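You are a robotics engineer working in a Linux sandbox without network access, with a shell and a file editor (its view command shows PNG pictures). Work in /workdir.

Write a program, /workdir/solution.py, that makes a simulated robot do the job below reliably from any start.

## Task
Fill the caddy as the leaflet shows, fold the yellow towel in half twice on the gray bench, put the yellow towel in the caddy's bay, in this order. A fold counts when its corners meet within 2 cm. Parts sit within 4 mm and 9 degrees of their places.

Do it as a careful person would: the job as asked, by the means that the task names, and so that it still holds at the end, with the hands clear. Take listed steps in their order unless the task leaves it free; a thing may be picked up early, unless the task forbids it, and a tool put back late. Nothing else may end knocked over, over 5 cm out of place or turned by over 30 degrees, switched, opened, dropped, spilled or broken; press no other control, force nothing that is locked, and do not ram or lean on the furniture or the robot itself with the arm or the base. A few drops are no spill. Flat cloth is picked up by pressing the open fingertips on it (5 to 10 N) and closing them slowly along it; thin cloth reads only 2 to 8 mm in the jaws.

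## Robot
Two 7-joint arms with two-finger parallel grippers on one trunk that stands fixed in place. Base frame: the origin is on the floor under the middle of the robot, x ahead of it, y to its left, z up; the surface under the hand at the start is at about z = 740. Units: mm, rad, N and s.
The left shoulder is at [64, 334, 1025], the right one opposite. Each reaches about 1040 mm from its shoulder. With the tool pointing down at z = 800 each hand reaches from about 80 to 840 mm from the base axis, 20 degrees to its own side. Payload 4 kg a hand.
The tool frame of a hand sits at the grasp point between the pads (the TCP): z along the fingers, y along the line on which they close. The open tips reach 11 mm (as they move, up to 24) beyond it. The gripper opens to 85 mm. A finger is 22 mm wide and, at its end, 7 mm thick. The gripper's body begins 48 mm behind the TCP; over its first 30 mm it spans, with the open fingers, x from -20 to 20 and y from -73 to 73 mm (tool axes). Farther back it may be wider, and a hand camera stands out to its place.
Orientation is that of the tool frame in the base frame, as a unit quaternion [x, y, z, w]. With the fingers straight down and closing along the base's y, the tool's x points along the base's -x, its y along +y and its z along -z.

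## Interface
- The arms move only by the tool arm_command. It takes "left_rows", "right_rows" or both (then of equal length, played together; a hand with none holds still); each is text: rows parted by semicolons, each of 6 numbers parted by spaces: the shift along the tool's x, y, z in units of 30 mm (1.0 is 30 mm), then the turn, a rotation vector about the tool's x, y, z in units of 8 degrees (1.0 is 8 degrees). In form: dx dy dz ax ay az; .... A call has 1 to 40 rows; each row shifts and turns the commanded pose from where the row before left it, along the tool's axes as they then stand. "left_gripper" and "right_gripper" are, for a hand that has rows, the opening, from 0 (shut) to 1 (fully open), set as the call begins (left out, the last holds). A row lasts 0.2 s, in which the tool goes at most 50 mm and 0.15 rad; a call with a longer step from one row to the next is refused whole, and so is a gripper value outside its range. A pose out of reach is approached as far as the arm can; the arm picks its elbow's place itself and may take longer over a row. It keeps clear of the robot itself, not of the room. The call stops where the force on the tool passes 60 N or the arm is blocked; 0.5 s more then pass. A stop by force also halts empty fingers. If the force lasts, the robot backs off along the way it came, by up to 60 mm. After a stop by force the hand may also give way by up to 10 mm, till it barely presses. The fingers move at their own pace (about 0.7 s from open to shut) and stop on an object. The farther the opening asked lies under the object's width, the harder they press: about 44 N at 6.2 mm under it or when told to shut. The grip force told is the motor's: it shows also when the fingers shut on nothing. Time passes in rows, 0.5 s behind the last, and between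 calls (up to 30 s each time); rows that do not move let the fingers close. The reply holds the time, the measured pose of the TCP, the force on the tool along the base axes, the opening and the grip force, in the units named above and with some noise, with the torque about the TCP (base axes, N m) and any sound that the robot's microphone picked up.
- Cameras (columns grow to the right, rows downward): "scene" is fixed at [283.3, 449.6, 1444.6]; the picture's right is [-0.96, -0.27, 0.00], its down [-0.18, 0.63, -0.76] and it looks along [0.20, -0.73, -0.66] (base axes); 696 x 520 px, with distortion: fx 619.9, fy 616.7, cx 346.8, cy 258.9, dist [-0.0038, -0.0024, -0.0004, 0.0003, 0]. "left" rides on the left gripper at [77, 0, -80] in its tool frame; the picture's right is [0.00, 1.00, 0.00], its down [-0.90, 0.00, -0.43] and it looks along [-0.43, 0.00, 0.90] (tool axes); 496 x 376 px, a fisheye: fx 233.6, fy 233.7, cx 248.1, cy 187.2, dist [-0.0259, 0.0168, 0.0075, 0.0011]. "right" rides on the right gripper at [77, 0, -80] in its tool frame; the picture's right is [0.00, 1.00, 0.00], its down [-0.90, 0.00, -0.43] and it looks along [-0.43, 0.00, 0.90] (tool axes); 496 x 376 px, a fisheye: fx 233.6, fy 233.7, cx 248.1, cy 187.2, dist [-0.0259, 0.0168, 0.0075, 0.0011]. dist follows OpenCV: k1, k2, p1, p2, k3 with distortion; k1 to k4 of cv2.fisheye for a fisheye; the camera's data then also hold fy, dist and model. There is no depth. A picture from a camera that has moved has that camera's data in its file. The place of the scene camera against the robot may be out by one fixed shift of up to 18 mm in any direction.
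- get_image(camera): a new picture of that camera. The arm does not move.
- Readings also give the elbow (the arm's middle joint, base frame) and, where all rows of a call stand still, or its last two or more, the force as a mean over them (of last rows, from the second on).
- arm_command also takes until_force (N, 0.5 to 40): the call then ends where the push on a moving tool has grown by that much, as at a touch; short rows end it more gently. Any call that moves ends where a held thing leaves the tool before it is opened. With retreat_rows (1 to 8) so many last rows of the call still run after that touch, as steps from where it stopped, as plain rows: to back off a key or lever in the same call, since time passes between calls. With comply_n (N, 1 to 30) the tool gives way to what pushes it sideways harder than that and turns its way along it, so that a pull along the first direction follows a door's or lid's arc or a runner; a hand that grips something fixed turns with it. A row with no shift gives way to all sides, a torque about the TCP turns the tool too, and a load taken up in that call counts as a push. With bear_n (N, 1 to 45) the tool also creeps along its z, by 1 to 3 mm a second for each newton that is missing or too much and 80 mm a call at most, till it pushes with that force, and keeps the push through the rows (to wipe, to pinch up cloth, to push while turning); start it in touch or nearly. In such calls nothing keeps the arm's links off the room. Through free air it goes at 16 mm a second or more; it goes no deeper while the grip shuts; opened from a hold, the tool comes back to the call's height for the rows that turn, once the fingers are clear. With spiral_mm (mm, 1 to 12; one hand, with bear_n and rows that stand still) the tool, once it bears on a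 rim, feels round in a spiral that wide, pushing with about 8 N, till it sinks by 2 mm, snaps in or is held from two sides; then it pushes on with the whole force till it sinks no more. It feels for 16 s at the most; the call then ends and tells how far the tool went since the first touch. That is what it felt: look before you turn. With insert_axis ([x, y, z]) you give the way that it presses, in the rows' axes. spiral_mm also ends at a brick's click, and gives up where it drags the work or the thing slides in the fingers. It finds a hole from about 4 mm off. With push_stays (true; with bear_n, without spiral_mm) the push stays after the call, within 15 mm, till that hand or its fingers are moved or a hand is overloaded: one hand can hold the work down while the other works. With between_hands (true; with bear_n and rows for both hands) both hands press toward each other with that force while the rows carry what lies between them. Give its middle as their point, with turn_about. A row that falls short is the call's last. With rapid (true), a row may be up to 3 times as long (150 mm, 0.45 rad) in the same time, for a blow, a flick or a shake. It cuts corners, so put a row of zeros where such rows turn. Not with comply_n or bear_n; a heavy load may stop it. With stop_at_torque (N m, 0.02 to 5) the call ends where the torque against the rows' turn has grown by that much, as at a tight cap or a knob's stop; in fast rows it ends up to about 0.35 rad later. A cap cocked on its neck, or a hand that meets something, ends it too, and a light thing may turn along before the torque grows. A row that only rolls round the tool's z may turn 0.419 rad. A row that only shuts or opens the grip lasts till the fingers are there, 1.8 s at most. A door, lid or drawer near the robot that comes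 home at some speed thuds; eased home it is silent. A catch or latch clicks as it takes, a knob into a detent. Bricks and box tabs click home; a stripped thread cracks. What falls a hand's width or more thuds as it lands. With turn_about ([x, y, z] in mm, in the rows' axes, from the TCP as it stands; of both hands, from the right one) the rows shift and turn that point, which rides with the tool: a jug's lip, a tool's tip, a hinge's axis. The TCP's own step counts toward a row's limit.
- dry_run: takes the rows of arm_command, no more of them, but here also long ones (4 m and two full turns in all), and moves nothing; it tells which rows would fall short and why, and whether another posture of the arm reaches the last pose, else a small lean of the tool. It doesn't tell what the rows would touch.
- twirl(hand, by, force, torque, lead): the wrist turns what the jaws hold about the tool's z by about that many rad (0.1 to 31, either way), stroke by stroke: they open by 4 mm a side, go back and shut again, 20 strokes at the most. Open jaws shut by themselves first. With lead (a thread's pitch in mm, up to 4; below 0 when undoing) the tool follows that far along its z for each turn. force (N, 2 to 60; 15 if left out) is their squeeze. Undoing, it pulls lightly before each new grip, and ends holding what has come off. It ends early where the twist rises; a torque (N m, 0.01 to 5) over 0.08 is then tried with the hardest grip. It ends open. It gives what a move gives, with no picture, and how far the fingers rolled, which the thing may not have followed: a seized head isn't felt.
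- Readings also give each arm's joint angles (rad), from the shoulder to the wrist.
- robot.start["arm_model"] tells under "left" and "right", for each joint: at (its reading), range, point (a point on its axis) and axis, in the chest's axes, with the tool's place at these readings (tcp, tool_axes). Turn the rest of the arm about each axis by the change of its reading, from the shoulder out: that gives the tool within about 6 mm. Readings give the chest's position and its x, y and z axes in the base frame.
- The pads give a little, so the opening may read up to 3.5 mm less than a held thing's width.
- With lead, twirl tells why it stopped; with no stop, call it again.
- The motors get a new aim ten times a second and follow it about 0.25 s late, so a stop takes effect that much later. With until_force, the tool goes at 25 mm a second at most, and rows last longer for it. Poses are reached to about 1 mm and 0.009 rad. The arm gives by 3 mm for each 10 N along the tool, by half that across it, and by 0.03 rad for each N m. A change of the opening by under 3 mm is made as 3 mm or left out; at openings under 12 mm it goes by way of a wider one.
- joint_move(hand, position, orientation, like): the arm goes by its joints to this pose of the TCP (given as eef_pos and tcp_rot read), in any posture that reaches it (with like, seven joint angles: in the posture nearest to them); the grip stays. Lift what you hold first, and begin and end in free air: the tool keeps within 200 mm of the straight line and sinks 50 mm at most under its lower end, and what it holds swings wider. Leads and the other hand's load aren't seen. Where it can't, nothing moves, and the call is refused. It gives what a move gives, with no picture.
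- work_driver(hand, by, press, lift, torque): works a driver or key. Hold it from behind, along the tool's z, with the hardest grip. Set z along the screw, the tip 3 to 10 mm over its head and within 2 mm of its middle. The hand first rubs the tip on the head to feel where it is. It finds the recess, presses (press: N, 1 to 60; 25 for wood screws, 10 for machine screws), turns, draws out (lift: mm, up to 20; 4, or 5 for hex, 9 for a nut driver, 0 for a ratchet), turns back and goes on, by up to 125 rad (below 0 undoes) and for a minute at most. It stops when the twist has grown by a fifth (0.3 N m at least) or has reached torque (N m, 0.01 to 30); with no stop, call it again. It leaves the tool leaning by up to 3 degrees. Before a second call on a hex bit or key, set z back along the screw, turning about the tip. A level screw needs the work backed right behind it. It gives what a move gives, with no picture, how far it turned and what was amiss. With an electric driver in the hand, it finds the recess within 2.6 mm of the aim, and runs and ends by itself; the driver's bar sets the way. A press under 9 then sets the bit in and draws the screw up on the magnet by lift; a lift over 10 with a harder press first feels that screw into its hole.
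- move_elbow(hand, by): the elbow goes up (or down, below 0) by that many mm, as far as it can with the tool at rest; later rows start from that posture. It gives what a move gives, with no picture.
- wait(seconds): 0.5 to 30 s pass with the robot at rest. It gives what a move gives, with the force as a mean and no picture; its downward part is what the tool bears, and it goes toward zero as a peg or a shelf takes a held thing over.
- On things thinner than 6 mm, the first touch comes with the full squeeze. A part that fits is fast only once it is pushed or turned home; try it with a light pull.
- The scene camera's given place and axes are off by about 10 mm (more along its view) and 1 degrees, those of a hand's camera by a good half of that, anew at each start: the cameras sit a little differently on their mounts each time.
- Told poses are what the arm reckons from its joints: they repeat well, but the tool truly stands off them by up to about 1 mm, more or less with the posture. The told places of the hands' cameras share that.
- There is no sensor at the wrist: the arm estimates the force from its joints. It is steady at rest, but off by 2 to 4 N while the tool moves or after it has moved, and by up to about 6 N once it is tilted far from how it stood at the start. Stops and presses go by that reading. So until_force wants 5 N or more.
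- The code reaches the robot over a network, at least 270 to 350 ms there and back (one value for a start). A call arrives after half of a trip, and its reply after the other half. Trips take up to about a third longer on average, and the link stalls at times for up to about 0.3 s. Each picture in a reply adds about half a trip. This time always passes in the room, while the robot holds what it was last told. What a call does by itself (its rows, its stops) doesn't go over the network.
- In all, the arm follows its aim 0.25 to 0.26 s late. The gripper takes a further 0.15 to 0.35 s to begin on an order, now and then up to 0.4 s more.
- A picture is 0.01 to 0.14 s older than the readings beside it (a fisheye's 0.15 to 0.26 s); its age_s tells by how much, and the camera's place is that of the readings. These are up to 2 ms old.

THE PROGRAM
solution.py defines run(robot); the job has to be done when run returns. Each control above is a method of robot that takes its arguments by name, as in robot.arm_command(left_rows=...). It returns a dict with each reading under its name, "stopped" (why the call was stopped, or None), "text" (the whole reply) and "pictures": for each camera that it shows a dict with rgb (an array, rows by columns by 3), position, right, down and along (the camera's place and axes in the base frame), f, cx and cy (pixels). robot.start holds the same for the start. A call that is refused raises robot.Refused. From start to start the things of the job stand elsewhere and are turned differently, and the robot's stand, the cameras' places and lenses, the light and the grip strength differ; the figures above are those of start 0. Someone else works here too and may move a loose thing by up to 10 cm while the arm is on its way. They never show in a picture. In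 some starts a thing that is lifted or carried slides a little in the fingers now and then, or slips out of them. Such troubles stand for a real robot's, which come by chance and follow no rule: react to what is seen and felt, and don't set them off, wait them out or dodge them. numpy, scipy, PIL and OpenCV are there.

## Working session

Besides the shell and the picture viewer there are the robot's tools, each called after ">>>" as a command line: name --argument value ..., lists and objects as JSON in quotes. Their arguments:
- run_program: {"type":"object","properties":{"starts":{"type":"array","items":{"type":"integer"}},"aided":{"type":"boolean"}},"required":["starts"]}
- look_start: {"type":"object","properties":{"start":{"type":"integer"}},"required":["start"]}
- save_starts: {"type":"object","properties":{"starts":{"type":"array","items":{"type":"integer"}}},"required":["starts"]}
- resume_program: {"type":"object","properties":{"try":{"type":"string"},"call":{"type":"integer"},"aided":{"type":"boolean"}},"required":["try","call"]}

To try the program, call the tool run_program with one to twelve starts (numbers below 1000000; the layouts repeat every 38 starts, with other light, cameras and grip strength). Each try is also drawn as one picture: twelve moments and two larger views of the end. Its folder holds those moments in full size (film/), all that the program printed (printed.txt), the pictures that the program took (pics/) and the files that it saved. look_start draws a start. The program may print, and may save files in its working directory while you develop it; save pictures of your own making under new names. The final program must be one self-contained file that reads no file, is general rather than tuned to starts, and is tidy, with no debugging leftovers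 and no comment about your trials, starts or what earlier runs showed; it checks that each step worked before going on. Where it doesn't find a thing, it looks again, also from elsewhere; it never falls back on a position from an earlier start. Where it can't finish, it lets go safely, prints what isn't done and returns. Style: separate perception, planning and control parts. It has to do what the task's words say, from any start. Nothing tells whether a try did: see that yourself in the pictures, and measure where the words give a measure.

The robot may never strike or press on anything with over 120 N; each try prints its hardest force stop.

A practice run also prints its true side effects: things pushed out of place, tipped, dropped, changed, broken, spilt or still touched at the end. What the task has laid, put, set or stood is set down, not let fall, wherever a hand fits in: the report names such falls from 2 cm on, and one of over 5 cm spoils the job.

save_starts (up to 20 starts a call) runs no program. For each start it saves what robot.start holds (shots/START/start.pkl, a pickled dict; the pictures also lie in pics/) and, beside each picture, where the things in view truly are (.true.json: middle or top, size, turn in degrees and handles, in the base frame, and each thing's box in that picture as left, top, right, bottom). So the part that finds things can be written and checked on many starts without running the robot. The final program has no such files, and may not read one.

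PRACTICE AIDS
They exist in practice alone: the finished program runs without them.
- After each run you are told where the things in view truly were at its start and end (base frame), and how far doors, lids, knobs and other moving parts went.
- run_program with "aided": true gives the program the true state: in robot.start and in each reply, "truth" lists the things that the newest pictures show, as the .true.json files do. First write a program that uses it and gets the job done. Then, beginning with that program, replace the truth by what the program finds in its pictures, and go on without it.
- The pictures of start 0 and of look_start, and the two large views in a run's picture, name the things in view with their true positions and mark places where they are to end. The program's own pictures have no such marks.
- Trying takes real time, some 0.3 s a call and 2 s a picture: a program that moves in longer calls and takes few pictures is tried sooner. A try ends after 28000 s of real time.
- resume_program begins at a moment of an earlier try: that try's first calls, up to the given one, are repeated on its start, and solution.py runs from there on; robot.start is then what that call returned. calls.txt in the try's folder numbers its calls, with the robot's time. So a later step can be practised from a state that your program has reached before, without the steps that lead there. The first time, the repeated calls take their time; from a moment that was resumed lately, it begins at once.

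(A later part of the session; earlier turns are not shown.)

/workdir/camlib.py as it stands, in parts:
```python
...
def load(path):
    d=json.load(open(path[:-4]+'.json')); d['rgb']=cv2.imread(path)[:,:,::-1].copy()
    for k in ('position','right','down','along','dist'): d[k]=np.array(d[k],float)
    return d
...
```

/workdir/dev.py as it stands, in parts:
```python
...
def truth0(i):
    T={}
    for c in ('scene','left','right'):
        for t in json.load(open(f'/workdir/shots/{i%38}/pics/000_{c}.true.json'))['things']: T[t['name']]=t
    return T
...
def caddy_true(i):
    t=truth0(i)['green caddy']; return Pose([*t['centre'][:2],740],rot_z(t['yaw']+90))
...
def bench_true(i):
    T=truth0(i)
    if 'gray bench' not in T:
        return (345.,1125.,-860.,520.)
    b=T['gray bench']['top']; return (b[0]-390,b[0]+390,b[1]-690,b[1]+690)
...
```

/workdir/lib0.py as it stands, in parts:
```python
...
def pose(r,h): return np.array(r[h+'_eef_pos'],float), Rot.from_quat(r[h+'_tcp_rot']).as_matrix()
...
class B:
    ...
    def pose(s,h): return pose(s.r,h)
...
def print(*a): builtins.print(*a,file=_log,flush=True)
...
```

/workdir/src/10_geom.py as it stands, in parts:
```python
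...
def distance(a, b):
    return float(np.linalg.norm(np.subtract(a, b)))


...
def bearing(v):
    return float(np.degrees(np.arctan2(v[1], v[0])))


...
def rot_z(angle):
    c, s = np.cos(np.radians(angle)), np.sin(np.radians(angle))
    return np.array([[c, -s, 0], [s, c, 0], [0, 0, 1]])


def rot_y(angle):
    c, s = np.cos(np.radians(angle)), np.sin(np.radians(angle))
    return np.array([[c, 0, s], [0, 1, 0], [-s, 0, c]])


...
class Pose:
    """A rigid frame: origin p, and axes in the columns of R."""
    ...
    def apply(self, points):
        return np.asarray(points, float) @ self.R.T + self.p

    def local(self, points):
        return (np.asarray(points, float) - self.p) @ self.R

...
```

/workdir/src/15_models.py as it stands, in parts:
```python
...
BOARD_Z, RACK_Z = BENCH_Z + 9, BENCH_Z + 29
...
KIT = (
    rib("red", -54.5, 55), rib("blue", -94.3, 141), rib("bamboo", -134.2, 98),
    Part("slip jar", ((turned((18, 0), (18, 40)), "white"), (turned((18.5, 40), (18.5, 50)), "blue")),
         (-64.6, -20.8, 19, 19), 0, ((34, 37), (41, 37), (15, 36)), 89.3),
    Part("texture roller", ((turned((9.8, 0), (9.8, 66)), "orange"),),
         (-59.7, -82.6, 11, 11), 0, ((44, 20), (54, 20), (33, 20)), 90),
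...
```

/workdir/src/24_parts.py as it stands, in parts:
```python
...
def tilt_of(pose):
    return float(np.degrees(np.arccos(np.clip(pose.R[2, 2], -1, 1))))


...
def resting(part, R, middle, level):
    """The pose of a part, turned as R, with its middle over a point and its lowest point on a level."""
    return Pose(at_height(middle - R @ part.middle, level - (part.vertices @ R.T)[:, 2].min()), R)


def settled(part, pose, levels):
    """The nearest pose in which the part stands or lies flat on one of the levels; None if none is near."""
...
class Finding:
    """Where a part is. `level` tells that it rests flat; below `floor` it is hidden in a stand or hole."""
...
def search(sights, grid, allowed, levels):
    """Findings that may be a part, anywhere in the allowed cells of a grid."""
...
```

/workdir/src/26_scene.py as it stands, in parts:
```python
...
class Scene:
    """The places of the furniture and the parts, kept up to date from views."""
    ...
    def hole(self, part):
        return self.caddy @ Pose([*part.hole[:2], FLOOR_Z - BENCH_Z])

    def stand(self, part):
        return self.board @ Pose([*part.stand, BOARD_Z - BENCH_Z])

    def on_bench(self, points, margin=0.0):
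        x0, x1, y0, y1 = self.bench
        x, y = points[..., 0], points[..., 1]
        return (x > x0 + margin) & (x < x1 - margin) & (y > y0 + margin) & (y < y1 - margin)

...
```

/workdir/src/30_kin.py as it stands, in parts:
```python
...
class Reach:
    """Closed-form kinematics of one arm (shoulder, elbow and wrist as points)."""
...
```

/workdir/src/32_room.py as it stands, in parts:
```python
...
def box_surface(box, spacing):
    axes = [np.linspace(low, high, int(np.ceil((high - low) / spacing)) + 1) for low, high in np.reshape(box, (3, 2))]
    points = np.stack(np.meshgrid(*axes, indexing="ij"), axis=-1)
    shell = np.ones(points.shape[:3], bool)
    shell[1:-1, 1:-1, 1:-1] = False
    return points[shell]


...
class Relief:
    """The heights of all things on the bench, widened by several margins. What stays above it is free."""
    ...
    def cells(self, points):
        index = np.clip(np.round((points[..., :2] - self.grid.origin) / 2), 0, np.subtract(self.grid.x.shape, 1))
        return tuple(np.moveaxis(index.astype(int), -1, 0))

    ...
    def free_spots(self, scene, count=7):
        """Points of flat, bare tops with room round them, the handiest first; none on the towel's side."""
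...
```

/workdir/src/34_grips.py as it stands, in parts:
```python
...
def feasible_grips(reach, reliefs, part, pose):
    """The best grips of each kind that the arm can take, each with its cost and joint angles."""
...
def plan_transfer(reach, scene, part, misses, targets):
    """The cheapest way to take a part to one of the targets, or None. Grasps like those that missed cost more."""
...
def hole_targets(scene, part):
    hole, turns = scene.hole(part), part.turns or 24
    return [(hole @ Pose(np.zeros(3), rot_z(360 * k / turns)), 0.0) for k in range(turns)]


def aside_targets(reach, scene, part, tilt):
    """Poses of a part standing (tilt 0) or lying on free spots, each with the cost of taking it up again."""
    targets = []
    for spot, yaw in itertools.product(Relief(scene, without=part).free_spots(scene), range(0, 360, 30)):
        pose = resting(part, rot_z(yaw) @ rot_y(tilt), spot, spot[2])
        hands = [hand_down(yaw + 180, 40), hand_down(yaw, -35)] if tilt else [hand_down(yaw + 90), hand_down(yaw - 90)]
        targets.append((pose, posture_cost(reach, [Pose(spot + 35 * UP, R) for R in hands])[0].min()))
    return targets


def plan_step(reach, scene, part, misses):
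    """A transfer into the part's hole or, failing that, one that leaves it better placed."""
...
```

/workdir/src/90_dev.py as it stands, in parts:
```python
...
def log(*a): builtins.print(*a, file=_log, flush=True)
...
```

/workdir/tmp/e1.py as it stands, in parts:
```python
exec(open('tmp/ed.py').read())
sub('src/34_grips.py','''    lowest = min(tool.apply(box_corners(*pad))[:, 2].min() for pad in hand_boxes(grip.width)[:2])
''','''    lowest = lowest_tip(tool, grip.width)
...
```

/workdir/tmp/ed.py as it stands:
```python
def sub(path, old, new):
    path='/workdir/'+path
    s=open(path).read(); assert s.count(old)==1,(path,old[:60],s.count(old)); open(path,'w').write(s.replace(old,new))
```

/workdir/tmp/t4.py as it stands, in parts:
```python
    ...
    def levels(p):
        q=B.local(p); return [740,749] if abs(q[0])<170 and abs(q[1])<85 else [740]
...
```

```bash
cd /workdir && python3 - <<'E'
import glob,re
from collections import Counter
for f in sorted(glob.glob('runs/0[5-6]*/log.txt')):
    L=[l.rstrip() for l in open(f) if l.startswith('!!')]
    seq=[]
    for i,l in enumerate(L):
        m=re.search(r'STEP (\w+) #\d+ t([\d.]+)',l)
        if m: seq.append(f'{m.group(1)[:6]}@{float(m.group(2)):.0f}')
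        if 'look#' in l and re.search(r'cut [1-9]\d',l) and i+1<len(L) and 'pinch r' in ' '.join(L[i+1:i+3]) and 'STEP' not in L[i+1]:
            pin=[x for x in L[i+1:i+4] if 'pinch r' in x][0]
            nxt=[x for x in L[i+1:] if 'panel' in x or 'look#' in x][:1]
            C=eval(l.split('C ')[-1]); C=sorted(C,key=lambda c:c[0])[:2]
            seq.append(f"<{re.search(r'w[0-9.]+',pin).group(0)} d{abs(C[0][0]-C[1][0])},{abs(C[0][1]-C[1][1])} {nxt and (re.findall(r'area [0-9.]+|f0 m[0-9.]+',nxt[0]) or [''])[0]}>")
    if seq: print(f[5:-8],' '.join(seq))
E
```

```text
054_start39 fetch@44 open_o@80 <w1.9 d13,93 area 0.80> lay_an@220 lay_an@257 fold_s@310 fold_s@355 open_o@416 <w1.5 d43,105 area 0.71>
054_start42 open_o@45 <w2.1 d80,56 f0 m3.65> lay_an@161 fold_s@197 fold_s@238 open_o@291 open_o@364 <w2.3 d86,34 area 0.77>
054_start46 open_o@45 <w2.4 d2,44 f0 m0.97> fold_s@181 fold_s@223 stow@274
054_start54 open_o@45 <w1.6 d18,57 f0 m0.95> fold_s@177 fold_s@225 stow@286
056_start41 fetch@47 open_o@79 <w3.0 d14,24 area 0.46> lay_an@217 fold_s@265 fold_s@308 open_o@384 <w1.1 d42,41 area 0.72>
056_start48 fetch@45 open_o@76 open_o@214 fetch@327 open_o@369 open_o@466
056_start51 fetch@46 open_o@80 <w1.7 d13,16 area 0.81> lay_an@206 fold_s@260 fold_s@305 open_o@369
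056_start59 open_o@46 <w1.6 d36,49 area 0.71> lay_an@159 fold_s@223 fold_s@265 open_o@313 <w2.0 d30,17 area 0.57>
057_start41 fetch@47 open_o@83 <w1.9 d84,27 area 0.78> lay_an@212 lay_an@258 lay_an@319 lay_an@364 open_o@409 <w2.2 d34,28 area 0.73>
057_start48 fetch@45 open_o@77 <w2.3 d75,26 area 0.76> lay_an@208 lay_an@264 fold_s@328 fold_s@370 stow@417
057_start51 fetch@46 open_o@76 <w0.7 d6,21 area 0.25> open_o@208 fetch@281 open_o@316 <w1.7 d65,3 area 0.62>
057_start59 open_o@46 <w1.6 d52,59 area 0.68> lay_an@170 open_o@228 open_o@268 fetch@346 open_o@381 <w2.0 d48,68 area 0.70>
058_start42 open_o@46 <w2.1 d47,22 area 0.52> lay_an@180 lay_an@231 open_o@287 <w2.1 d4,38 area 0.87> lay_an@437 lay_an@485
058_start45 open_o@44 <w5.1 d6,9 area 0.47> lay_an@167 open_o@214 <w2.4 d10,30 area 0.46> lay_an@362 open_o@421 <w2.4 d7,33 area 0.68>
058_start46 open_o@46 <w2.0 d32,34 f0 m4.26> lay_an@164 fold_s@222 fold_s@260 stow@319
058_start59 open_o@46 <w2.3 d4,64 f0 m4.34> lay_an@171 fold_s@218 fold_s@261 open_o@340 <w2.3 d41,12 f0 m4.08> lay_an@485
061_start43 fetch@45 open_o@77 <w2.4 d29,48 area 0.87> lay_an@203 fold_s@247 fold_s@283 stow@388
061_start58 open_o@44 <w2.0 d0,29 area 0.49> open_o@174 <w2.5 d12,28 area 0.84> lay_an@302 fold_s@355 fold_s@396 stow@462
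061_start67 open_o@47 <w2.0 d50,21 area 0.75> lay_an@196 fold_s@251 fold_s@296 stow@382
061_start69 open_o@45 <w2.4 d158,54 f0 m1.04> lay_an@160 fold_s@214 fold_s@251 stow@311
062_start46 open_o@15 <w1.5 d11,47 area 0.86> lay_an@141 fold_s@196 fold_s@232
062_start58 open_o@15 <w2.0 d23,60 area 0.82> lay_an@139 lay_an@191 fold_s@243 fold_s@298 open_o@441 <w2.5 d169,180 f0 m3.71>
062_start67 open_o@15 <w2.3 d13,0 f0 m3.91> lay_an@137 fold_s@183 fold_s@219
062_start69 open_o@15 <w4.8 d3,23 area 0.47> open_o@164 <w2.4 d20,45 f0 m1.37> lay_an@288 fold_s@331 open_o@373 <w2.4 d7,83 area 0.75> lay_an@512 fold_s@565
063_start64 fetch@27 open_o@427 <w2.5 d40,39 f0 m2.08> lay_an@561 lay_an@606 fold_s@651 fold_s@694 open_o@738 <w3.2 d2,29 area 0.48> open_o@882 <w2.5 d32,43 f0 m4.57> lay_an@1007 lay_an@1053 lay_an@1098
063_start76 open_o@412 <w2.0 d33,35 area 0.82> lay_an@534 lay_an@575 fold_s@620 fold_s@656 stow@722
063_start85 fetch@28 open_o@430 <w1.5 d3,12 f0 m1.34> lay_an@556 fold_s@602 fold_s@640 stow@702
063_start97 fetch@28
065_start1000 open_o@46 <w1.9 d22,63 area 0.78> lay_an@186 lay_an@239 fold_s@284 fold_s@320 open_o@369 open_o@450 <w2.7 d1,6 area 0.47>
065_start1002 open_o@45 <w2.5 d13,48 f0 m1.12> lay_an@178 fold_s@219 fold_s@255 stow@330
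065_start29 open_o@45 <w3.2 d14,13 area 0.47> open_o@164 <w2.3 d15,30 f0 m1.20> lay_an@321 fold_s@365 fold_s@400 stow@462
065_start8 open_o@46 <w1.5 d27,56 area 0.77> lay_an@167 fold_s@222 fold_s@265 open_o@315 <w2.1 d21,40 f0 m1.56> lay_an@448 fold_s@492
```

```bash
cd /workdir && cat > tmp/r2.py <<'E'
exec(open('dev.py').read())
be,fr,parts,m=pickle.load(open('tmp/s1001.pkl','rb'))
sc=Scene(be,*[Pose(*f) for f in fr])
for p in KIT:
    if p.name in parts: sc.parts[p]=Finding(Pose(*parts[p.name]),0.8,True)
part=KIT[1]; pose=sc.parts[part].pose; print(pose.p,pose.R.round(2))
st=pickle.load(open('shots/13/start.pkl','rb')); reach=Reach(st['arm_model']['right'],np.array(st['chest position'],float))
rel=Relief(sc,without=part),Relief(sc)
G=feasible_grips(reach,rel,part,pose)
for c,g,q in G[:24]: t=pose@g.tool; print(round(c,1),g.opening,round(180-tilt_of(t)),round(t.yaw),t.R[:,2].round(2),(g.tool.R[:,2]).round(2))
for name,T in (('hole',hole_targets(sc,part)),('stand',aside_targets(reach,sc,part,0)),('lie',aside_targets(reach,sc,part,90))):
    p=plan_transfer(reach,sc,part,[],T); print(name,p and (p.cost,p.target.p,p.target.R.round(2)))
print(sc.caddy.p,sc.caddy.yaw,sc.board.p,sc.board.yaw,list(rel[0].free_spots(sc)))
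E
python3 tmp/r2.py; cat tmp/ly.py; grep -n "def resting" -A8 src/*.py; grep -n "def reversed_pose" -A5 src/*.py
```

```text
[ 457.7 -321.8  743. ] [[-0.   0.2  1. ]
 [ 0.  -1.   0.2]
 [ 1.   0.   0. ]]
2.5 85.0 10 13 [-0.2 -0.  -1. ] [-1.   0.  -0.2]
2.6 85.0 15 13 [-0.2 -0.1 -1. ] [-1.   0.  -0.3]
3.3 85.0 10 13 [-0.2 -0.  -1. ] [-1.   0.  -0.2]
3.4 85.0 15 13 [-0.2 -0.1 -1. ] [-1.   0.  -0.3]
3.7 85.0 0 13 [ 0. -0. -1.] [-1.  0. -0.]
3.8 85.0 5 13 [-0.1 -0.  -1. ] [-1.   0.  -0.1]
4.3 85.0 5 13 [ 0.1  0.  -1. ] [-1.   0.   0.1]
4.5 85.0 0 13 [ 0. -0. -1.] [-1.  0. -0.]
4.6 85.0 5 13 [-0.1 -0.  -1. ] [-1.   0.  -0.1]
5.1 85.0 5 13 [ 0.1  0.  -1. ] [-1.   0.   0.1]
5.3 85.0 10 13 [ 0.2  0.  -1. ] [-1.   0.   0.2]
5.6 85.0 15 13 [ 0.2  0.1 -1. ] [-1.   0.   0.3]
5.8 85.0 15 -167 [ 0.2  0.1 -1. ] [-1.  -0.   0.3]
6.1 85.0 10 13 [ 0.2  0.  -1. ] [-1.   0.   0.2]
6.4 85.0 15 13 [ 0.2  0.1 -1. ] [-1.   0.   0.3]
6.6 85.0 15 -167 [ 0.2  0.1 -1. ] [-1.  -0.   0.3]
7.5 85.0 10 -167 [ 0.2  0.  -1. ] [-1.  -0.   0.2]
8.3 85.0 10 -167 [ 0.2  0.  -1. ] [-1.  -0.   0.2]
8.8 85.0 25 13 [ 0.4  0.1 -0.9] [-0.9  0.   0.4]
8.9 85.0 30 13 [ 0.5  0.1 -0.9] [-0.9  0.   0.5]
9.2 85.0 20 13 [ 0.3  0.1 -0.9] [-0.9  0.   0.3]
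9.6 85.0 25 13 [ 0.4  0.1 -0.9] [-0.9  0.   0.4]
9.7 85.0 30 13 [ 0.5  0.1 -0.9] [-0.9  0.   0.5]
10.0 85.0 20 13 [ 0.3  0.1 -0.9] [-0.9  0.   0.3]
hole None
stand None
lie None
[ 466.5 -142.1  740. ] -5.783848719369012 [ 409.1 -464.2  740. ] 3.3304876554238447 [array([ 540., -626.,  740.]), array([ 666., -500.,  740.]), array([ 636., -598.,  740.]), array([ 470., -698.,  740.]), array([ 612., -696.,  740.]), array([ 734., -574.,  740.]), array([ 764., -478.,  740.])]
exec(open('dev.py').read())
import types
sc,m=load_scene('063_start97')
st=pickle.load(open('shots/21/start.pkl','rb'))
reach=Reach(st['arm_model']['right'],np.array(st['chest position'],float))
print(sc.bench, sc.caddy.p, sc.caddy.yaw, sc.board.p, sc.board.yaw)
part=PART['bamboo rib']
for p in KIT:
    if p is not part and p.is_blade: sc.parts[p]=Finding(sc.hole(p),0,False)
for spot in ([562,-420,749],[520,-585,740],[420,-300,740]):
  for yaw in range(0,360,60):
    spot=np.array(spot,float)
    pose=resting(part,rot_z(yaw)@rot_y(90),spot,spot[2])
    sc.parts[part]=Finding(pose,0.6,True)
    rel=Relief(sc,without=part),Relief(sc)
    fg=feasible_grips(reach,rel,part,pose)
    a=plan_transfer(reach,sc,part,[],hole_targets(sc,part))
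    b=plan_transfer(reach,sc,part,[],aside_targets(reach,sc,part,0))
    print(spot,yaw,len(fg),[round(np.degrees(np.arcsin((pose@g.tool).R[2,0]))) for c,g,q in fg[:60:6]],a and round(a.cost,1),b and round(b.cost,1))
src/24_parts.py:182:def resting(part, R, middle, level):
src/24_parts.py-183-    """The pose of a part, turned as R, with its middle over a point and its lowest point on a level."""
src/24_parts.py-184-    return Pose(at_height(middle - R @ part.middle, level - (part.vertices @ R.T)[:, 2].min()), R)
src/24_parts.py-185-
src/24_parts.py-186-
src/24_parts.py-187-def settled(part, pose, levels):
src/24_parts.py-188-    """The nearest pose in which the part stands or lies flat on one of the levels; None if none is near."""
src/24_parts.py-189-    tilt = tilt_of(pose)
src/24_parts.py-190-    if tilt < 14 or tilt > 166:
src/24_parts.py:177:def reversed_pose(part, pose):
src/24_parts.py-178-    """The pose of the part with its ends swapped."""
src/24_parts.py-179-    return pose @ Pose([0, 0, part.height], rot_x(180))
src/24_parts.py-180-
src/24_parts.py-181-
src/24_parts.py-182-def resting(part, R, middle, level):
```

```bash
cd /workdir && sed -n 175,330p src/24_parts.py; cat src/26_scene.py
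```

```text
def reversed_pose(part, pose):
    """The pose of the part with its ends swapped."""
    return pose @ Pose([0, 0, part.height], rot_x(180))


def resting(part, R, middle, level):
    """The pose of a part, turned as R, with its middle over a point and its lowest point on a level."""
    return Pose(at_height(middle - R @ part.middle, level - (part.vertices @ R.T)[:, 2].min()), R)


def settled(part, pose, levels):
    """The nearest pose in which the part stands or lies flat on one of the levels; None if none is near."""
    tilt = tilt_of(pose)
    if tilt < 14 or tilt > 166:
        R = rot_vector(swing_between(pose.R[:, 2], UP * np.sign(pose.R[2, 2]))) @ pose.R
    elif abs(tilt - part.lying) < 10:
        R = rot_z(bearing(pose.R[:, 2])) @ rot_y(part.lying)
        if part.is_blade:
            if abs(pose.R[2, 0]) < 0.97:
                return None
            R = R @ rot_z(0 if pose.R[2, 0] < 0 else 180)
    else:
        return None
    middle = pose.apply(part.middle)
    options = [resting(part, R, middle, level) for level in levels]
    best = min(options, key=lambda option: abs(option.apply(part.middle)[2] - middle[2]))
    return best if abs(best.apply(part.middle)[2] - middle[2]) < 7 else None


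@dataclass
class Finding:
    """Where a part is. `level` tells that it rests flat; below `floor` it is hidden in a stand or hole."""
    pose: Pose
    likeness: float
    level: bool
    floor: float = 0.0
    inspected: bool = False

    def merit(self):
        return self.likeness + 0.07 * (self.level or self.floor > 0)


def refine(sights, pose, levels):
    """The best finding near a pose, resting flat on one of `levels(point)` if that fits as well."""
    part = sights[0].part
    free = track(sights, pose, reaches=(4, 3) + FINE)
    findings = [Finding(free, likeness(sights, free), False)]
    for guess in (pose, free):
        flat = settled(part, guess, levels(guess.apply(part.middle)))
        if flat is not None:
            flat = track(sights, flat, ON_A_LEVEL, reaches=FINE)
            findings.append(Finding(flat, likeness(sights, flat), True))
    return max(findings, key=Finding.merit)


def attitudes(part):
    """Ways in which a part may stand, lie or lean."""
    for tilt in (0, part.lying, 60) if part.is_reversible else (0, 180, part.lying, 60, 120):
        upright = tilt % 180 == 0
        turn = 360 if not upright or part.is_blade else 90 if part.turns else 1
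        step = (15 if part.height < 100 else 6) * (2 if tilt in (60, 120) else 1)
        for yaw in range(0, turn, step):
            for roll in (0, 180) if part.is_blade and not upright else (0,):
                yield rot_z(yaw) @ rot_y(tilt) @ rot_z(roll)


def likely_spots(sights, colour, grid, allowed, size, count=3):
    """Places on the bench where the views agree on a colour."""
    layers = []
    for z in BENCH_Z + vec(10, 25, 45):
        points = grid.points(z)
        pixels = [sight.view.project(points) for sight in sights]
        total = sum(sample(np.maximum(s.evidence[colour], -0.4), at) for s, at in zip(sights, pixels))
        seen = sum(sample(s.clear, at) for s, at in zip(sights, pixels))
        layers.append(cv2.GaussianBlur(total / (seen + 0.3), (0, 0), size / grid.step))
    heat = np.where(allowed, np.max(layers, axis=0), -1)
    enough = max(heat.max() - 0.45, -0.2)
    for _ in range(count):
        row, column = np.unravel_index(heat.argmax(), heat.shape)
        if heat[row, column] < enough:
            return
        yield grid.place(row, column)
        heat[np.hypot(grid.x - grid.x[row, column], grid.y - grid.y[row, column]) < 30] = -1


def guesses_at(sights, spot, anchor, level, count=4):
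    """The likeliest distinct poses of a part whose point `anchor` is near a spot."""
    part, scored, kept = sights[0].part, [], []
    shifts = Grid(-21, 22, -21, 22, 3.0).points(0.0).reshape(-1, 3)
    for R in attitudes(part):
        pose = resting(part, R, spot + R @ (part.middle - anchor), level)
        total, seen = np.sum([sight.scan(pose, shifts) for sight in sights], axis=0)
        scores = total / (seen + 0.3)
        scored.append((scores.max(), pose.shifted(shifts[scores.argmax()])))
    for _, pose in sorted(scored, key=lambda entry: -entry[0]):
        if len(kept) < count and all(differ(part, pose, other) for other in kept):
            kept.append(pose)
    return kept


def search(sights, grid, allowed, levels):
    """Findings that may be a part, anywhere in the allowed cells of a grid."""
    part, findings = sights[0].part, []
    colour = part.mark
    vertices = np.vstack([vertices for vertices, c in part.pieces if c == colour])
    anchor, size = (vertices.min(axis=0) + vertices.max(axis=0)) / 2, np.median(np.ptp(vertices, axis=0))
    for spot in likely_spots(sights, colour, grid, allowed, min(size, 30) / 4):
        near = sorted(sights, key=lambda s: distance(s.view.camera.p, spot) / (s.shows(Pose(spot)) + 0.01))[:3]
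        findings += [refine(near, pose, levels) for pose in guesses_at(near, spot, anchor, max(levels(spot)))]
    return findings


def differ(part, a, b):
    """Are two attitudes of a part clearly not the same?"""
    return a.R[:, 2] @ b.R[:, 2] < 0.7 or (part.is_blade and a.R[:, 1] @ b.R[:, 1] < 0.7)


# ============================================================================
# Perception: what is known about the things on the bench
# ============================================================================

LIKELY = 0.4  # least likeness at which a part counts as seen


def least_likeness(part):
    """Bamboo hardly stands out from the wood that it is expected on."""
    return LIKELY - 0.1 * (part.mark == "bamboo")


class Scene:
    """The places of the furniture and the parts, kept up to date from views."""

    def __init__(self, bench, caddy, board, leaflet):
        self.bench, self.caddy, self.board, self.leaflet = bench, caddy, board, leaflet
        self.parts = {}

    def hole(self, part):
        return self.caddy @ Pose([*part.hole[:2], FLOOR_Z - BENCH_Z])

    def stand(self, part):
        return self.board @ Pose([*part.stand, BOARD_Z - BENCH_Z])

    def on_bench(self, points, margin=0.0):
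        x0, x1, y0, y1 = self.bench
        x, y = points[..., 0], points[..., 1]
        return (x > x0 + margin) & (x < x1 - margin) & (y > y0 + margin) & (y < y1 - margin)

    def levels(self, point):
        """Heights of the flat tops on which a thing at this point may rest."""
        in_caddy, on_board = self.caddy.local(point)[:2], self.board.local(point)[:2]
        if (np.abs(in_caddy) < CADDY_HALF).all():
            return [INSERT_Z] if in_caddy[0] < INSERT_END else [FLOOR_Z]
        return [BENCH_Z, BOARD_Z] if (np.abs(on_board) < np.add(BOARD_HALF, 5)).all() else [BENCH_Z]

    def is_seated(self, part, sway=12.0):
        """Does a part stand in its hole, with its middle no more than `sway` out of the upright?"""
        if part not in self.parts:
            return False
        pose, hole = self.parts[part].pose, self.hole(part)
        if part.is_reversible and tilt_of(pose) > 90:
            pose = reversed_pose(part, pose)
        turn = abs(wrap(pose.yaw - hole.yaw, 360 / part.turns)) if part.turns else 0.0
        return (distance(pose.p, hole.p) < 4.5 and max(tilt_of(pose), turn) < 9
                and distance(pose.apply(part.middle), hole.apply(part.middle)) < sway)

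    def furniture(self):
        """Convex shapes of everything but the parts, the towel and the bench."""
        x, y = CADDY_HALF
        caddy = [(-x, x, -y, y, FLOOR_Z), (-x, INSERT_END, -y, y, INSERT_Z), (-x, WALL - x, -y, y, RIM_Z),
                 (x - WALL, x, -y, y, RIM_Z), (-x, x, -y, WALL - y, RIM_Z), (-x, x, y - WALL, y, RIM_Z)]
        x, y = BOARD_HALF
        board = [(-x, x, -y, y, BOARD_Z), (*RACK, RACK_Z), (*BRUSH_BLOCK, RACK_Z)]
        return [frame.apply(box_corners(*box[:4], 0, box[4] - BENCH_Z))
                for frame, boxes in ((self.caddy, caddy), (self.board, board)) for box in boxes] + self.leaflet_steps()

    def leaflet_steps(self):
        x, y = np.add(LEAFLET_HALF, 3)
        return [self.leaflet.apply(box_corners(x * (2 * s - 1), x, -y, y, 0, (s + 0.02) * LEAFLET_HEIGHT))
                for s in np.arange(0, 1, 0.025)]

    def part_shapes(self, without=None):
        return [shape for part, found in self.parts.items() if part is not without for shape in part.shapes(found.pose)]

    def lookalikes(self, view, colour):
        """Mask of where a view has other things in this colour: the leaflet, wood, holes and the floor."""
        x, y = np.add(LEAFLET_HALF, 5)
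        shapes = [self.leaflet.apply(np.vstack([box_corners(-x, x, -y, y, 0, 0)[::2],
                                                box_corners(x, x, -y, y, 0, LEAFLET_HEIGHT + 5)[:4]]))]
        if colour == "bamboo":
            furniture = self.furniture()
            shapes += [furniture[1], *furniture[6:9]]
        if colour in ("black", "brown"):
            shapes += [self.caddy.apply(box_corners(x - a, x + a, y - b, y + b, 20, 21))
                       for x, y, a, b in (part.hole for part in KIT)]
            return view.cover(shapes) | ~self.on_bench(view.ground, 4)
        return view.cover(shapes, 5)

    def sights(self, part, views, near=None):
        """The views' sights of a part. Other parts hide it; with `near`, only those in front of that point."""
        sights = []
        for view in views:
            shapes = self.part_shapes(without=part)
            if near is not None:
                depth = distance(near, view.camera.p) + 10
                shapes = [shape for shape in shapes if distance(shape.mean(axis=0), view.camera.p) < depth]
            sights.append(Sight(view, part, view.cover(shapes, 3), partial(self.lookalikes, view)))
        return sights

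    def confirm(self, part, views, allowance=0.0):
        """Renew a part's place if the views show it about where it was."""
        old = self.parts[part]
        sights = self.sights(part, views, old.pose.apply(part.middle))
        ways = ON_A_LEVEL if old.level else 0.4 * ANY_WAY
        options = [track(sights, old.pose, 0.3 * ways, old.floor, FINE), track(sights, old.pose, ways, old.floor)]
        scores = [likeness(sights, pose, old.floor) - 0.02 * min(distance(pose.p, old.pose.p), 4) for pose in options]
        if max(scores) < least_likeness(part) - allowance:
            return False
        pose = options[int(np.argmax(scores))]
        if part.is_blade and old.floor == RACK_Z:
            pose = self.place_in_rack(part, pose)
        self.parts[part] = replace(old, pose=pose, likeness=max(scores))
        return True

    def place_in_rack(self, part, seen):
        """The coloured ribs tell where the rack is, and the rack tells where the bamboo rib is."""
        if part.mark == "bamboo":
            return self.stand(part) if distance(seen.p, self.stand(part).p) < 6 else seen
        self.board = self.board.shifted(seen.p - self.stand(part).p)
        return seen

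    def finding_in_hole(self, part, views):
        """How a part that is in its hole stands or leans there."""
        hole, findings = self.hole(part), []
        sights = self.sights(part, views, hole.apply(part.middle))
        ways = np.vstack([0.05 * ON_A_LEVEL, turning_ways(part, hole, hole.p + 7 * UP, 0.05 * np.eye(3)[:2])])
        askew = sorted((hole @ pose for pose in part.askew()), key=lambda pose: -likeness(sights, pose, INSERT_Z))
        for start in [hole] + askew[:3]:
            pose = track(sights, start, ways, INSERT_Z, (5, 4, 3) + FINE)
            findings.append(Finding(pose, likeness(sights, pose, INSERT_Z), False, INSERT_Z, True))
        return max(findings, key=lambda finding: finding.likeness - 0.003 * tilt_of(finding.pose))

    def confirm_in_hole(self, part, views):
        self.parts[part] = self.finding_in_hole(part, views)
        return self.parts[part].likeness > least_likeness(part) - 0.05 and self.is_seated(part)

    def confirm_caddy(self, view, held=(), guess=None):
        """Renew the caddy's place from a view, past the shapes of a held thing; False if it isn't there."""
        seated = [part for part in KIT if self.is_seated(part)]
        empty = [part for part in KIT if part not in seated]
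        hidden = view.cover(self.part_shapes() + list(held), 7)
        if guess is not None:
            caddy = track_caddy(view, guess, empty, view.cover(held, 7), (9.0, 6.0, 4.0, 2.5, 1.75))
        else:
            caddy = track_caddy(view, self.caddy, empty, hidden) if view.camera.p[2] > INSERT_Z + 70 else self.caddy
        if caddy is None:
            return False
        for part in seated:
            self.parts[part].pose = caddy @ self.caddy.inverse() @ self.parts[part].pose
        self.caddy = caddy
        return True

    def held_pose(self, part, view, expected):
        """The pose of a held part in the tool frame: as expected, unless the view shows that it has slid.

        A blade is seen edge on, which tells too little.
        """
        if part.is_blade:
            return expected
        tool = view.tool
        pose, sights = tool @ expected, self.sights(part, [view], tool.p)
        pads = tool.apply(vec(0, 0, 12))
        turns = np.array([0.12 * tool.R[:, 1]] + [0.12 * pose.R[:, 2]] * (part.turns == 4))
        ways = np.vstack([np.c_[4 * tool.R.T[[0, 2]], np.zeros((2, 3))], turning_ways(part, pose, pads, turns)])
        best, score = pose, likeness(sights, pose) + 0.15
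        guesses = [pose.shifted(-slide * UP) for slide in np.linspace(0, LONGEST_SLIDE, 4)]
        for guess in guesses + [pose.turned(rot_vector(turn), pads) for turn in (*(2.5 * turns), *(-2.5 * turns))]:
            seen = track(sights, guess, ways)
            drift = np.abs(view.project(seen.apply(part.vertices)) - view.project(pose.apply(part.vertices))).max()
            if drift > 2.5 and likeness(sights, seen) > max(score, LIKELY):
                best, score = seen, likeness(sights, seen)
        return tool.inverse() @ best

    def seek(self, part, views, around=None, radius=0.0):
        """Search the views for a part, anywhere or round a point, and note its place if it is there."""
        self.parts.pop(part, None)
        x0, _, y0, _ = self.bench
        grid = Grid(x0 - 10, x0 + 640, y0, y0 + 1100, 3.0)
        allowed = np.abs(self.leaflet.local(grid.points(BENCH_Z))[..., :2]) > LEAFLET_HALF
        allowed = allowed.any(axis=-1)
        if around is not None:
            allowed &= np.hypot(grid.x - around[0], grid.y - around[1]) < radius
        findings = search(self.sights(part, views), grid, allowed, self.levels)
        if around is not None and distance(around[:2], self.hole(part).p[:2]) < radius:
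            findings.append(self.finding_in_hole(part, views))
        findings = [found for found in findings if found.likeness > LIKELY]
        if findings:
            self.parts[part] = max(findings, key=Finding.merit)
        return part in self.parts

    def check_stands(self, views):
        """Note which parts stand in the drying board."""
        for part in KIT:
            if part.stand and part not in self.parts:
                self.parts[part] = Finding(self.stand(part), 0.0, True, RACK_Z)
                if not self.confirm(part, views, 0.05):
                    del self.parts[part]
```

```bash
cd /workdir && cat src/42_survey.py; cat runs/064_start1001/printed.txt; cat runs/064_start1001/calls.txt | tail -45 | tr '\n' ';'
```

```text
# ============================================================================
# Control: looking round
# ============================================================================

PARKED = {"left": Pose([400, 330, 1090], hand_down(-20)), "right": Pose([400, -560, 1090], hand_down(10))}
SURVEY = ((380, -650, 0), (660, -650, 15), (660, -350, 25), (380, -350, 0))
SECOND_SURVEY = ((640, -150, 30), (300, -150, 10), (300, -500, 10), (560, -480, 20))
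BENCH_SPOTS = ((40, 450), (40, 220), (250, 220), (440, 220), (440, 470), (250, 450), (250, 700), (40, 700), (250, 930))


def sweep(arm, stations):
    """Views from high over the bench, before anything is known about it."""
    views = []
    for x, y, lean in stations:
        R = hand_down(10, lean)
        goal = Pose(vec(x, y, 1130) - R @ CAMERA_AT, R)
        arm.run(arm.reach.way(arm.aim, [goal], arm.joints)[0])
        if not arm.is_at(goal):
            arm.regroup(goal)
        views.append(arm.look())
    return views


def rise_and_park(arm):
    goals = [arm.pose.at_height(max(arm.pose.p[2], SAFE_Z)), PARKED[arm.side]]
    arm.run(arm.reach.way(arm.aim, goals, arm.joints)[0])
    if not arm.is_at(goals[-1]):
        arm.regroup(goals[-1])


def survey(rig):
    """Find the furniture; tells the scene and the views of it."""
    arm, views = rig.right, []
    rise_and_park(rig.left)
    for stations in (SURVEY, SECOND_SURVEY):
        views += sweep(arm, stations)
        caddy = find_caddy(views)
        furniture = caddy and (find_board(views, caddy), find_leaflet(views, caddy))
        if furniture and all(furniture):
            break
    else:
        raise Trouble("the caddy, the drying board or the leaflet was not found")
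    return Scene(find_bench(views), caddy, *furniture), views


def find_parts(arm, scene, views):
    """Calibrate the camera on the caddy's insert, and find the parts in the survey's views or in new ones."""
    calibrate_camera(arm, scene, views)
    scene.bench = find_bench(views)
    scene.board = find_board(views, scene.caddy) or scene.board
    scene.leaflet = find_leaflet(views, scene.caddy) or scene.leaflet
    scene.check_stands(views)
    for part in KIT:
        if part not in scene.parts and not scene.seek(part, views):
            comb_bench(arm, scene, part, views)


def calibrate_camera(arm, scene, far):
    """Find how the camera sits on its mount, and with it the caddy's exact place."""
    insert = scene.caddy.apply(vec(-95, 0, 20))
    relief = Relief(scene, extra=KIT[-1].shapes(scene.stand(KIT[-1])))
    for turn in (0, 15):
        near = []
        for facing, aside, height in ((0, 130, 290), (-80, 0, 175), (0, -50, 185), (80, 0, 175)):
            point = insert + vec(0, aside, 0)
            camera = point + height * (UP + 0.25 * heading(facing + turn))
            near.append(arm.look_at(point, camera, relief, facing + turn))
        fit = calibrate([view for view in near if view], far, scene.caddy, KIT, arm.mount)
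        if fit is not None:
            arm.mount, scene.caddy = fit
            return
    raise Trouble(f"the {arm.side} camera could not be set by the caddy's insert")


def comb_bench(arm, scene, part, views=None):
    """Look over the bench place by place till a part is found."""
    x0, _, y0, _ = scene.bench
    views = [] if views is None else views
    for dx, dy in BENCH_SPOTS:
        point = vec(x0 + dx, y0 + dy, BENCH_Z)
        view = arm.look_at(point, point + 330 * UP, Relief(scene))
        if view is not None:
            views.append(view)
            if scene.seek(part, views[-6:]) and inspect(arm, scene, part, scene.parts[part].pose.apply(part.middle)):
                return
    raise Trouble(f"the {part.name} was not found")


def inspect(arm, scene, part, point, radius=60.0):
    """Look for a part round a point from three sides."""
    point, relief = at_height(point, BENCH_Z + 15), Relief(scene)
    height = 220 + 0.5 * radius
    offsets = [0.4 * height * heading(angle) + height * UP for angle in (180, -60, 60)]
    views = [arm.look_at(point, point + offset, relief) for offset in offsets]
    views = [view for view in views if view]
    if len(views) < 2 or not scene.seek(part, views, point, radius):
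        return False
    scene.parts[part].inspected = True
    return True


def view_caddy(arm, scene, aside, height, load=None):
    middle = scene.caddy.p
    pose = vantage(arm.reach, Relief(scene), middle, middle + vec(0, aside, height), arm.joints)
    if pose is None:
        raise Trouble("the caddy cannot be seen")
    arm.go(pose, Relief(scene), load=load)
    return arm.look()


def find_caddy_again(arm, scene, load=None):
    """Look for the caddy from high up, with the points of a load in the tool frame."""
    views = [view_caddy(arm, scene, aside, 380, load) for aside in (-70, 70)]
    guess = find_caddy(views)
    if guess is None or not any(scene.confirm_caddy(view, [] if load is None else [view.tool.apply(load)], guess)
                                for view in views):
        raise Trouble("the caddy was not found again")


def watch_caddy(arm, scene):
    """Make sure of the caddy's place."""
    if not scene.confirm_caddy(view_caddy(arm, scene, 0, 300)):
        find_caddy_again(arm, scene)


blue rib: the right arm was stopped on its way: stopped in row 7 (right hand): the held thing left the tool; the commanded pose is now the measured one
Not done: filling the caddy and folding the towel and laying it in the bay (there is no way to take hold of the blue rib).
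23 56.4 s arm_command;24 59.4 s arm_command;25 62.8 s arm_command;26 63.1 s get_image;27 66.6 s arm_command;28 66.9 s get_image;29 70.4 s arm_command;30 70.7 s get_image;31 74.1 s arm_command;32 74.5 s get_image;33 81.6 s arm_command;34 82.0 s get_image;35 83.6 s arm_command;36 86.9 s arm_command;37 87.3 s get_image;38 89.2 s arm_command;39 90.6 s arm_command;40 94.3 s arm_command;41 94.6 s get_image;42 96.1 s arm_command;43 99.3 s arm_command;44 100.3 s arm_command;45 101.7 s arm_command;46 103.8 s arm_command;47 104.2 s get_image;48 106.0 s arm_command;49 106.4 s get_image;50 110.0 s arm_command;51 110.5 s get_image;52 112.2 s arm_command;53 115.4 s arm_command;54 115.7 s get_image;55 117.6 s arm_command;56 119.1 s arm_command;57 121.5 s arm_command;58 123.0 s arm_command;59 124.2 s arm_command;60 126.2 s arm_command;61 126.6 s get_image;62 132.3 s arm_command;63 132.6 s get_image;64 136.4 s arm_command;65 136.8 s get_image;66 143.3 s arm_command;67 146.6 s arm_command;
```

```bash
cd /workdir && cat > tmp/e2.py <<'E'
exec(open('tmp/ed.py').read())
sub('src/34_grips.py','''    targets = []
    for spot, yaw in itertools.product(Relief(scene, without=part).free_spots(scene), range(0, 360, 30)):
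        pose = resting(part, rot_z(yaw) @ rot_y(tilt), spot, spot[2])
''','''    targets, rolls = [], range(0, 360, 180 if part.is_blade else 90) if tilt else (0,)
    for spot, yaw, roll in itertools.product(Relief(scene, without=part).free_spots(scene), range(0, 360, 30), rolls):
        pose = resting(part, rot_z(yaw) @ rot_y(tilt) @ rot_z(roll), spot, spot[2])
''')
E
python3 tmp/e2.py; cat dev.py | head -30; python3 tmp/r2.py | tail -12; nproc
cat > tmp/mc.py <<'E'
exec(open('dev.py').read())
import sys,time
from multiprocessing import Pool
def scene_of(i):
    T=truth0(i); C=caddy_true(i); be=bench_true(i); b=T['drying board']
    B=Pose([*b['centre'][:2],740],rot_z(b['turn']+90 if 'turn' in b else 0))
    return Scene(be,C,B,Pose([be[0]+570,be[2]+690,740]))
def job(a):
    i,k,seed=a; rng=np.random.default_rng(seed); part=KIT[k]
    try: sc=scene_of(i)
    except Exception as e: return None
    st=pickle.load(open(f'shots/{i}/start.pkl','rb')); reach=Reach(st['arm_model']['right'],np.array(st['chest position'],float))
    for p in KIT[:k]: sc.parts[p]=Finding(sc.hole(p),0,False)
    for p in KIT[k+1:]:
        if p.stand: sc.parts[p]=Finding(sc.stand(p),0,True,RACK_Z)
    rel=Relief(sc)
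    for _ in range(200):
        s=rng.random(); a0=sc.stand(part).p if part.stand else sc.board.p
        spot=a0+(sc.hole(part).p-a0)*s+np.r_[rng.normal(0,45,2),0]
        lv=rel.tops[0][rel.cells(spot)]
        pose=resting(part,rot_z(rng.uniform(0,360))@rot_y(part.lying)@rot_z(180*rng.integers(2) if part.is_blade else 0),spot,lv)
        pts=pose.apply(box_surface(part.bounds,6))
        if (rel.tops[0][rel.cells(pts)]==lv).all() and sc.on_bench(pts,5).all(): break
    else: return None
    sc.parts[part]=Finding(pose,0.8,True); hist=[]
    for n in range(7):
        plan=plan_step(reach,sc,part,[])
        if plan is None: hist.append('NONE'); break
        hist.append(f'{plan.cost:.0f}'+('H' if distance(plan.target.p,sc.hole(part).p)<1 else 'S' if tilt_of(plan.target)<5 else 'L'))
        if hist[-1][-1]=='H': break
        t=plan.target
        sc.parts[part]=Finding(settled(part,t,sc.levels(t.apply(part.middle))) or t,0.8,True)
    return (i,part.name,int(lv),sc.caddy.local(spot)[:2].round().tolist(),round(bearing(pose.R[:,2])),hist,seed)
if __name__=='__main__':
    N=int(sys.argv[1]); ks=eval(sys.argv[2]); rng=np.random.default_rng(1)
    A=[(int(rng.integers(38)),ks[n%len(ks)],n) for n in range(N)]
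    with Pool(4) as P:
        R=[r for r in P.imap(job,A) if r]
    for r in R:
        if r[5][-1][-1]!='H' or len(r[5])>3: print(r)
    from collections import Counter
    print(Counter((r[1][-4:],r[5][-1][-1]=='H',len(r[5])) for r in R))
E
python3 - <<'E'
exec(open('/workdir/dev.py').read())
print(truth0(3)['drying board'])
E
```

```text
import glob,pickle,json,sys,os
_src=''.join(open(f).read() for f in sorted(glob.glob('/workdir/src/[0-8]*.py')))
exec(compile(_src,'src','exec'))
np.set_printoptions(precision=1,suppress=True,linewidth=170)
def loadpic(path):
    d=json.load(open(path[:-4]+'.json')); d['rgb']=cv2.imread(path)[:,:,::-1].copy(); return d
def pics(run,cam=''):
    fs=sorted(glob.glob(f'/workdir/runs/{run}/pics/*{cam}.png'),key=lambda x:int(x.split('/')[-1].split('_')[0]))
    return [f for f in fs if not f.split('/')[-1].startswith('000')]
def views(run,cam='',mount=np.zeros(6)):
    out=[]
    rs=[r for r in recs(run) if cam in r['camera']]
    for f,r in zip(pics(run,cam)[-len(rs):],rs):
        h=r['camera']; g=r['reading']; v=View(loadpic(f),mount,Pose(g[h+'_eef_pos'],Rotation.from_quat(g[h+'_tcp_rot']).as_matrix()),g[h+'_width']); v.truth={t['name']:t for t in r['truth'] or []}; v.n=r['n']; v.side=h; out.append(v)
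    return out
def u8(a): return np.clip(a,0,255).astype(np.uint8)
def recs(run): return pickle.load(open(f'/workdir/runs/{run}/rec.pkl','rb'))
def truth0(i):
    T={}
    for c in ('scene','left','right'):
        for t in json.load(open(f'/workdir/shots/{i%38}/pics/000_{c}.true.json'))['things']: T[t['name']]=t
    return T
def plane(v,P,x0,x1,y0,y1,res,z=0):
    X,Y=np.meshgrid(np.arange(x1,x0,-res),np.arange(y1,y0,-res),indexing='ij')
    m=v.project(P.apply(np.stack([X,Y,0*X+z],-1))).astype(np.float32)
    return u8(cv2.remap(v.rgb,m[...,0],m[...,1],cv2.INTER_CUBIC))
def show(ims,cols,scale=1,labels=None,path='/workdir/tmp/m.png'):
    h=max(i.shape[0] for i in ims); w=max(i.shape[1] for i in ims); rows=-(-len(ims)//cols)
    M=np.zeros((rows*h,cols*w,3),np.uint8)
    for k,i in enumerate(ims):
8.8 85.0 25 13 [ 0.4  0.1 -0.9] [-0.9  0.   0.4]
8.9 85.0 30 13 [ 0.5  0.1 -0.9] [-0.9  0.   0.5]
9.2 85.0 20 13 [ 0.3  0.1 -0.9] [-0.9  0.   0.3]
9.6 85.0 25 13 [ 0.4  0.1 -0.9] [-0.9  0.   0.4]
9.7 85.0 30 13 [ 0.5  0.1 -0.9] [-0.9  0.   0.5]
10.0 85.0 20 13 [ 0.3  0.1 -0.9] [-0.9  0.   0.3]
hole None
stand None
lie (np.float64(4.525887221340037), array([ 516.4, -639.6,  743. ]), array([[-0. ,  0.5,  0.9],
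       [ 0. , -0.9,  0.5],
       [ 1. ,  0. ,  0. ]]))
[ 466.5 -142.1  740. ] -5.783848719369012 [ 409.1 -464.2  740. ] 3.3304876554238447 [array([ 540., -626.,  740.]), array([ 666., -500.,  740.]), array([ 636., -598.,  740.]), array([ 470., -698.,  740.]), array([ 612., -696.,  740.]), array([ 734., -574.,  740.]), array([ 764., -478.,  740.])]
2
{'name': 'drying board', 'centre': [547.0, -425.0, 754.0], 'size': [160.0, 330.0, 29.0], 'yaw': -89.0, 'tilt': 0, 'foot_top_z': [740.0, 769.0], 'box': [190, 81, 298, 250]}
```

```bash
cd /workdir && sed -i "s/rot_z(b\['turn'\]+90 if 'turn' in b else 0)/rot_z(b['yaw']+90)/; s/Pool(4)/Pool(2)/" tmp/mc.py && export OMP_NUM_THREADS=1 OPENBLAS_NUM_THREADS=1 && time timeout 200 python3 tmp/mc.py 48 "[0,1,2,0,1,2,3,4,5,6,7,7]"
```

```text
(17, 'red rib', 746, [7.0, -54.0], -1, ['NONE'], 0)
(28, 'bamboo rib', 740, [-39.0, -163.0], 5, ['NONE'], 2)
(36, 'red rib', 746, [10.0, 11.0], -92, ['NONE'], 3)
(1, 'blue rib', 760, [-83.0, -45.0], -167, ['NONE'], 4)
(5, 'bamboo rib', 760, [-100.0, -43.0], 21, ['NONE'], 5)
(33, 'slip brush', 740, [-172.0, -89.0], -84, ['NONE'], 10)
(16, 'slip brush', 740, [-107.0, -122.0], 10, ['NONE'], 11)
Counter({(' rib', True, 2): 15, ('tamp', True, 2): 8, (' rib', False, 1): 5, ('rush', True, 2): 5, ('ller', True, 1): 4, (' rib', True, 3): 4, (' jar', True, 1): 3, ('rush', False, 1): 2, (' jar', True, 2): 1, ('rush', True, 1): 1})
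real	0m32.246s
user	1m0.278s
sys	0m2.453s
```

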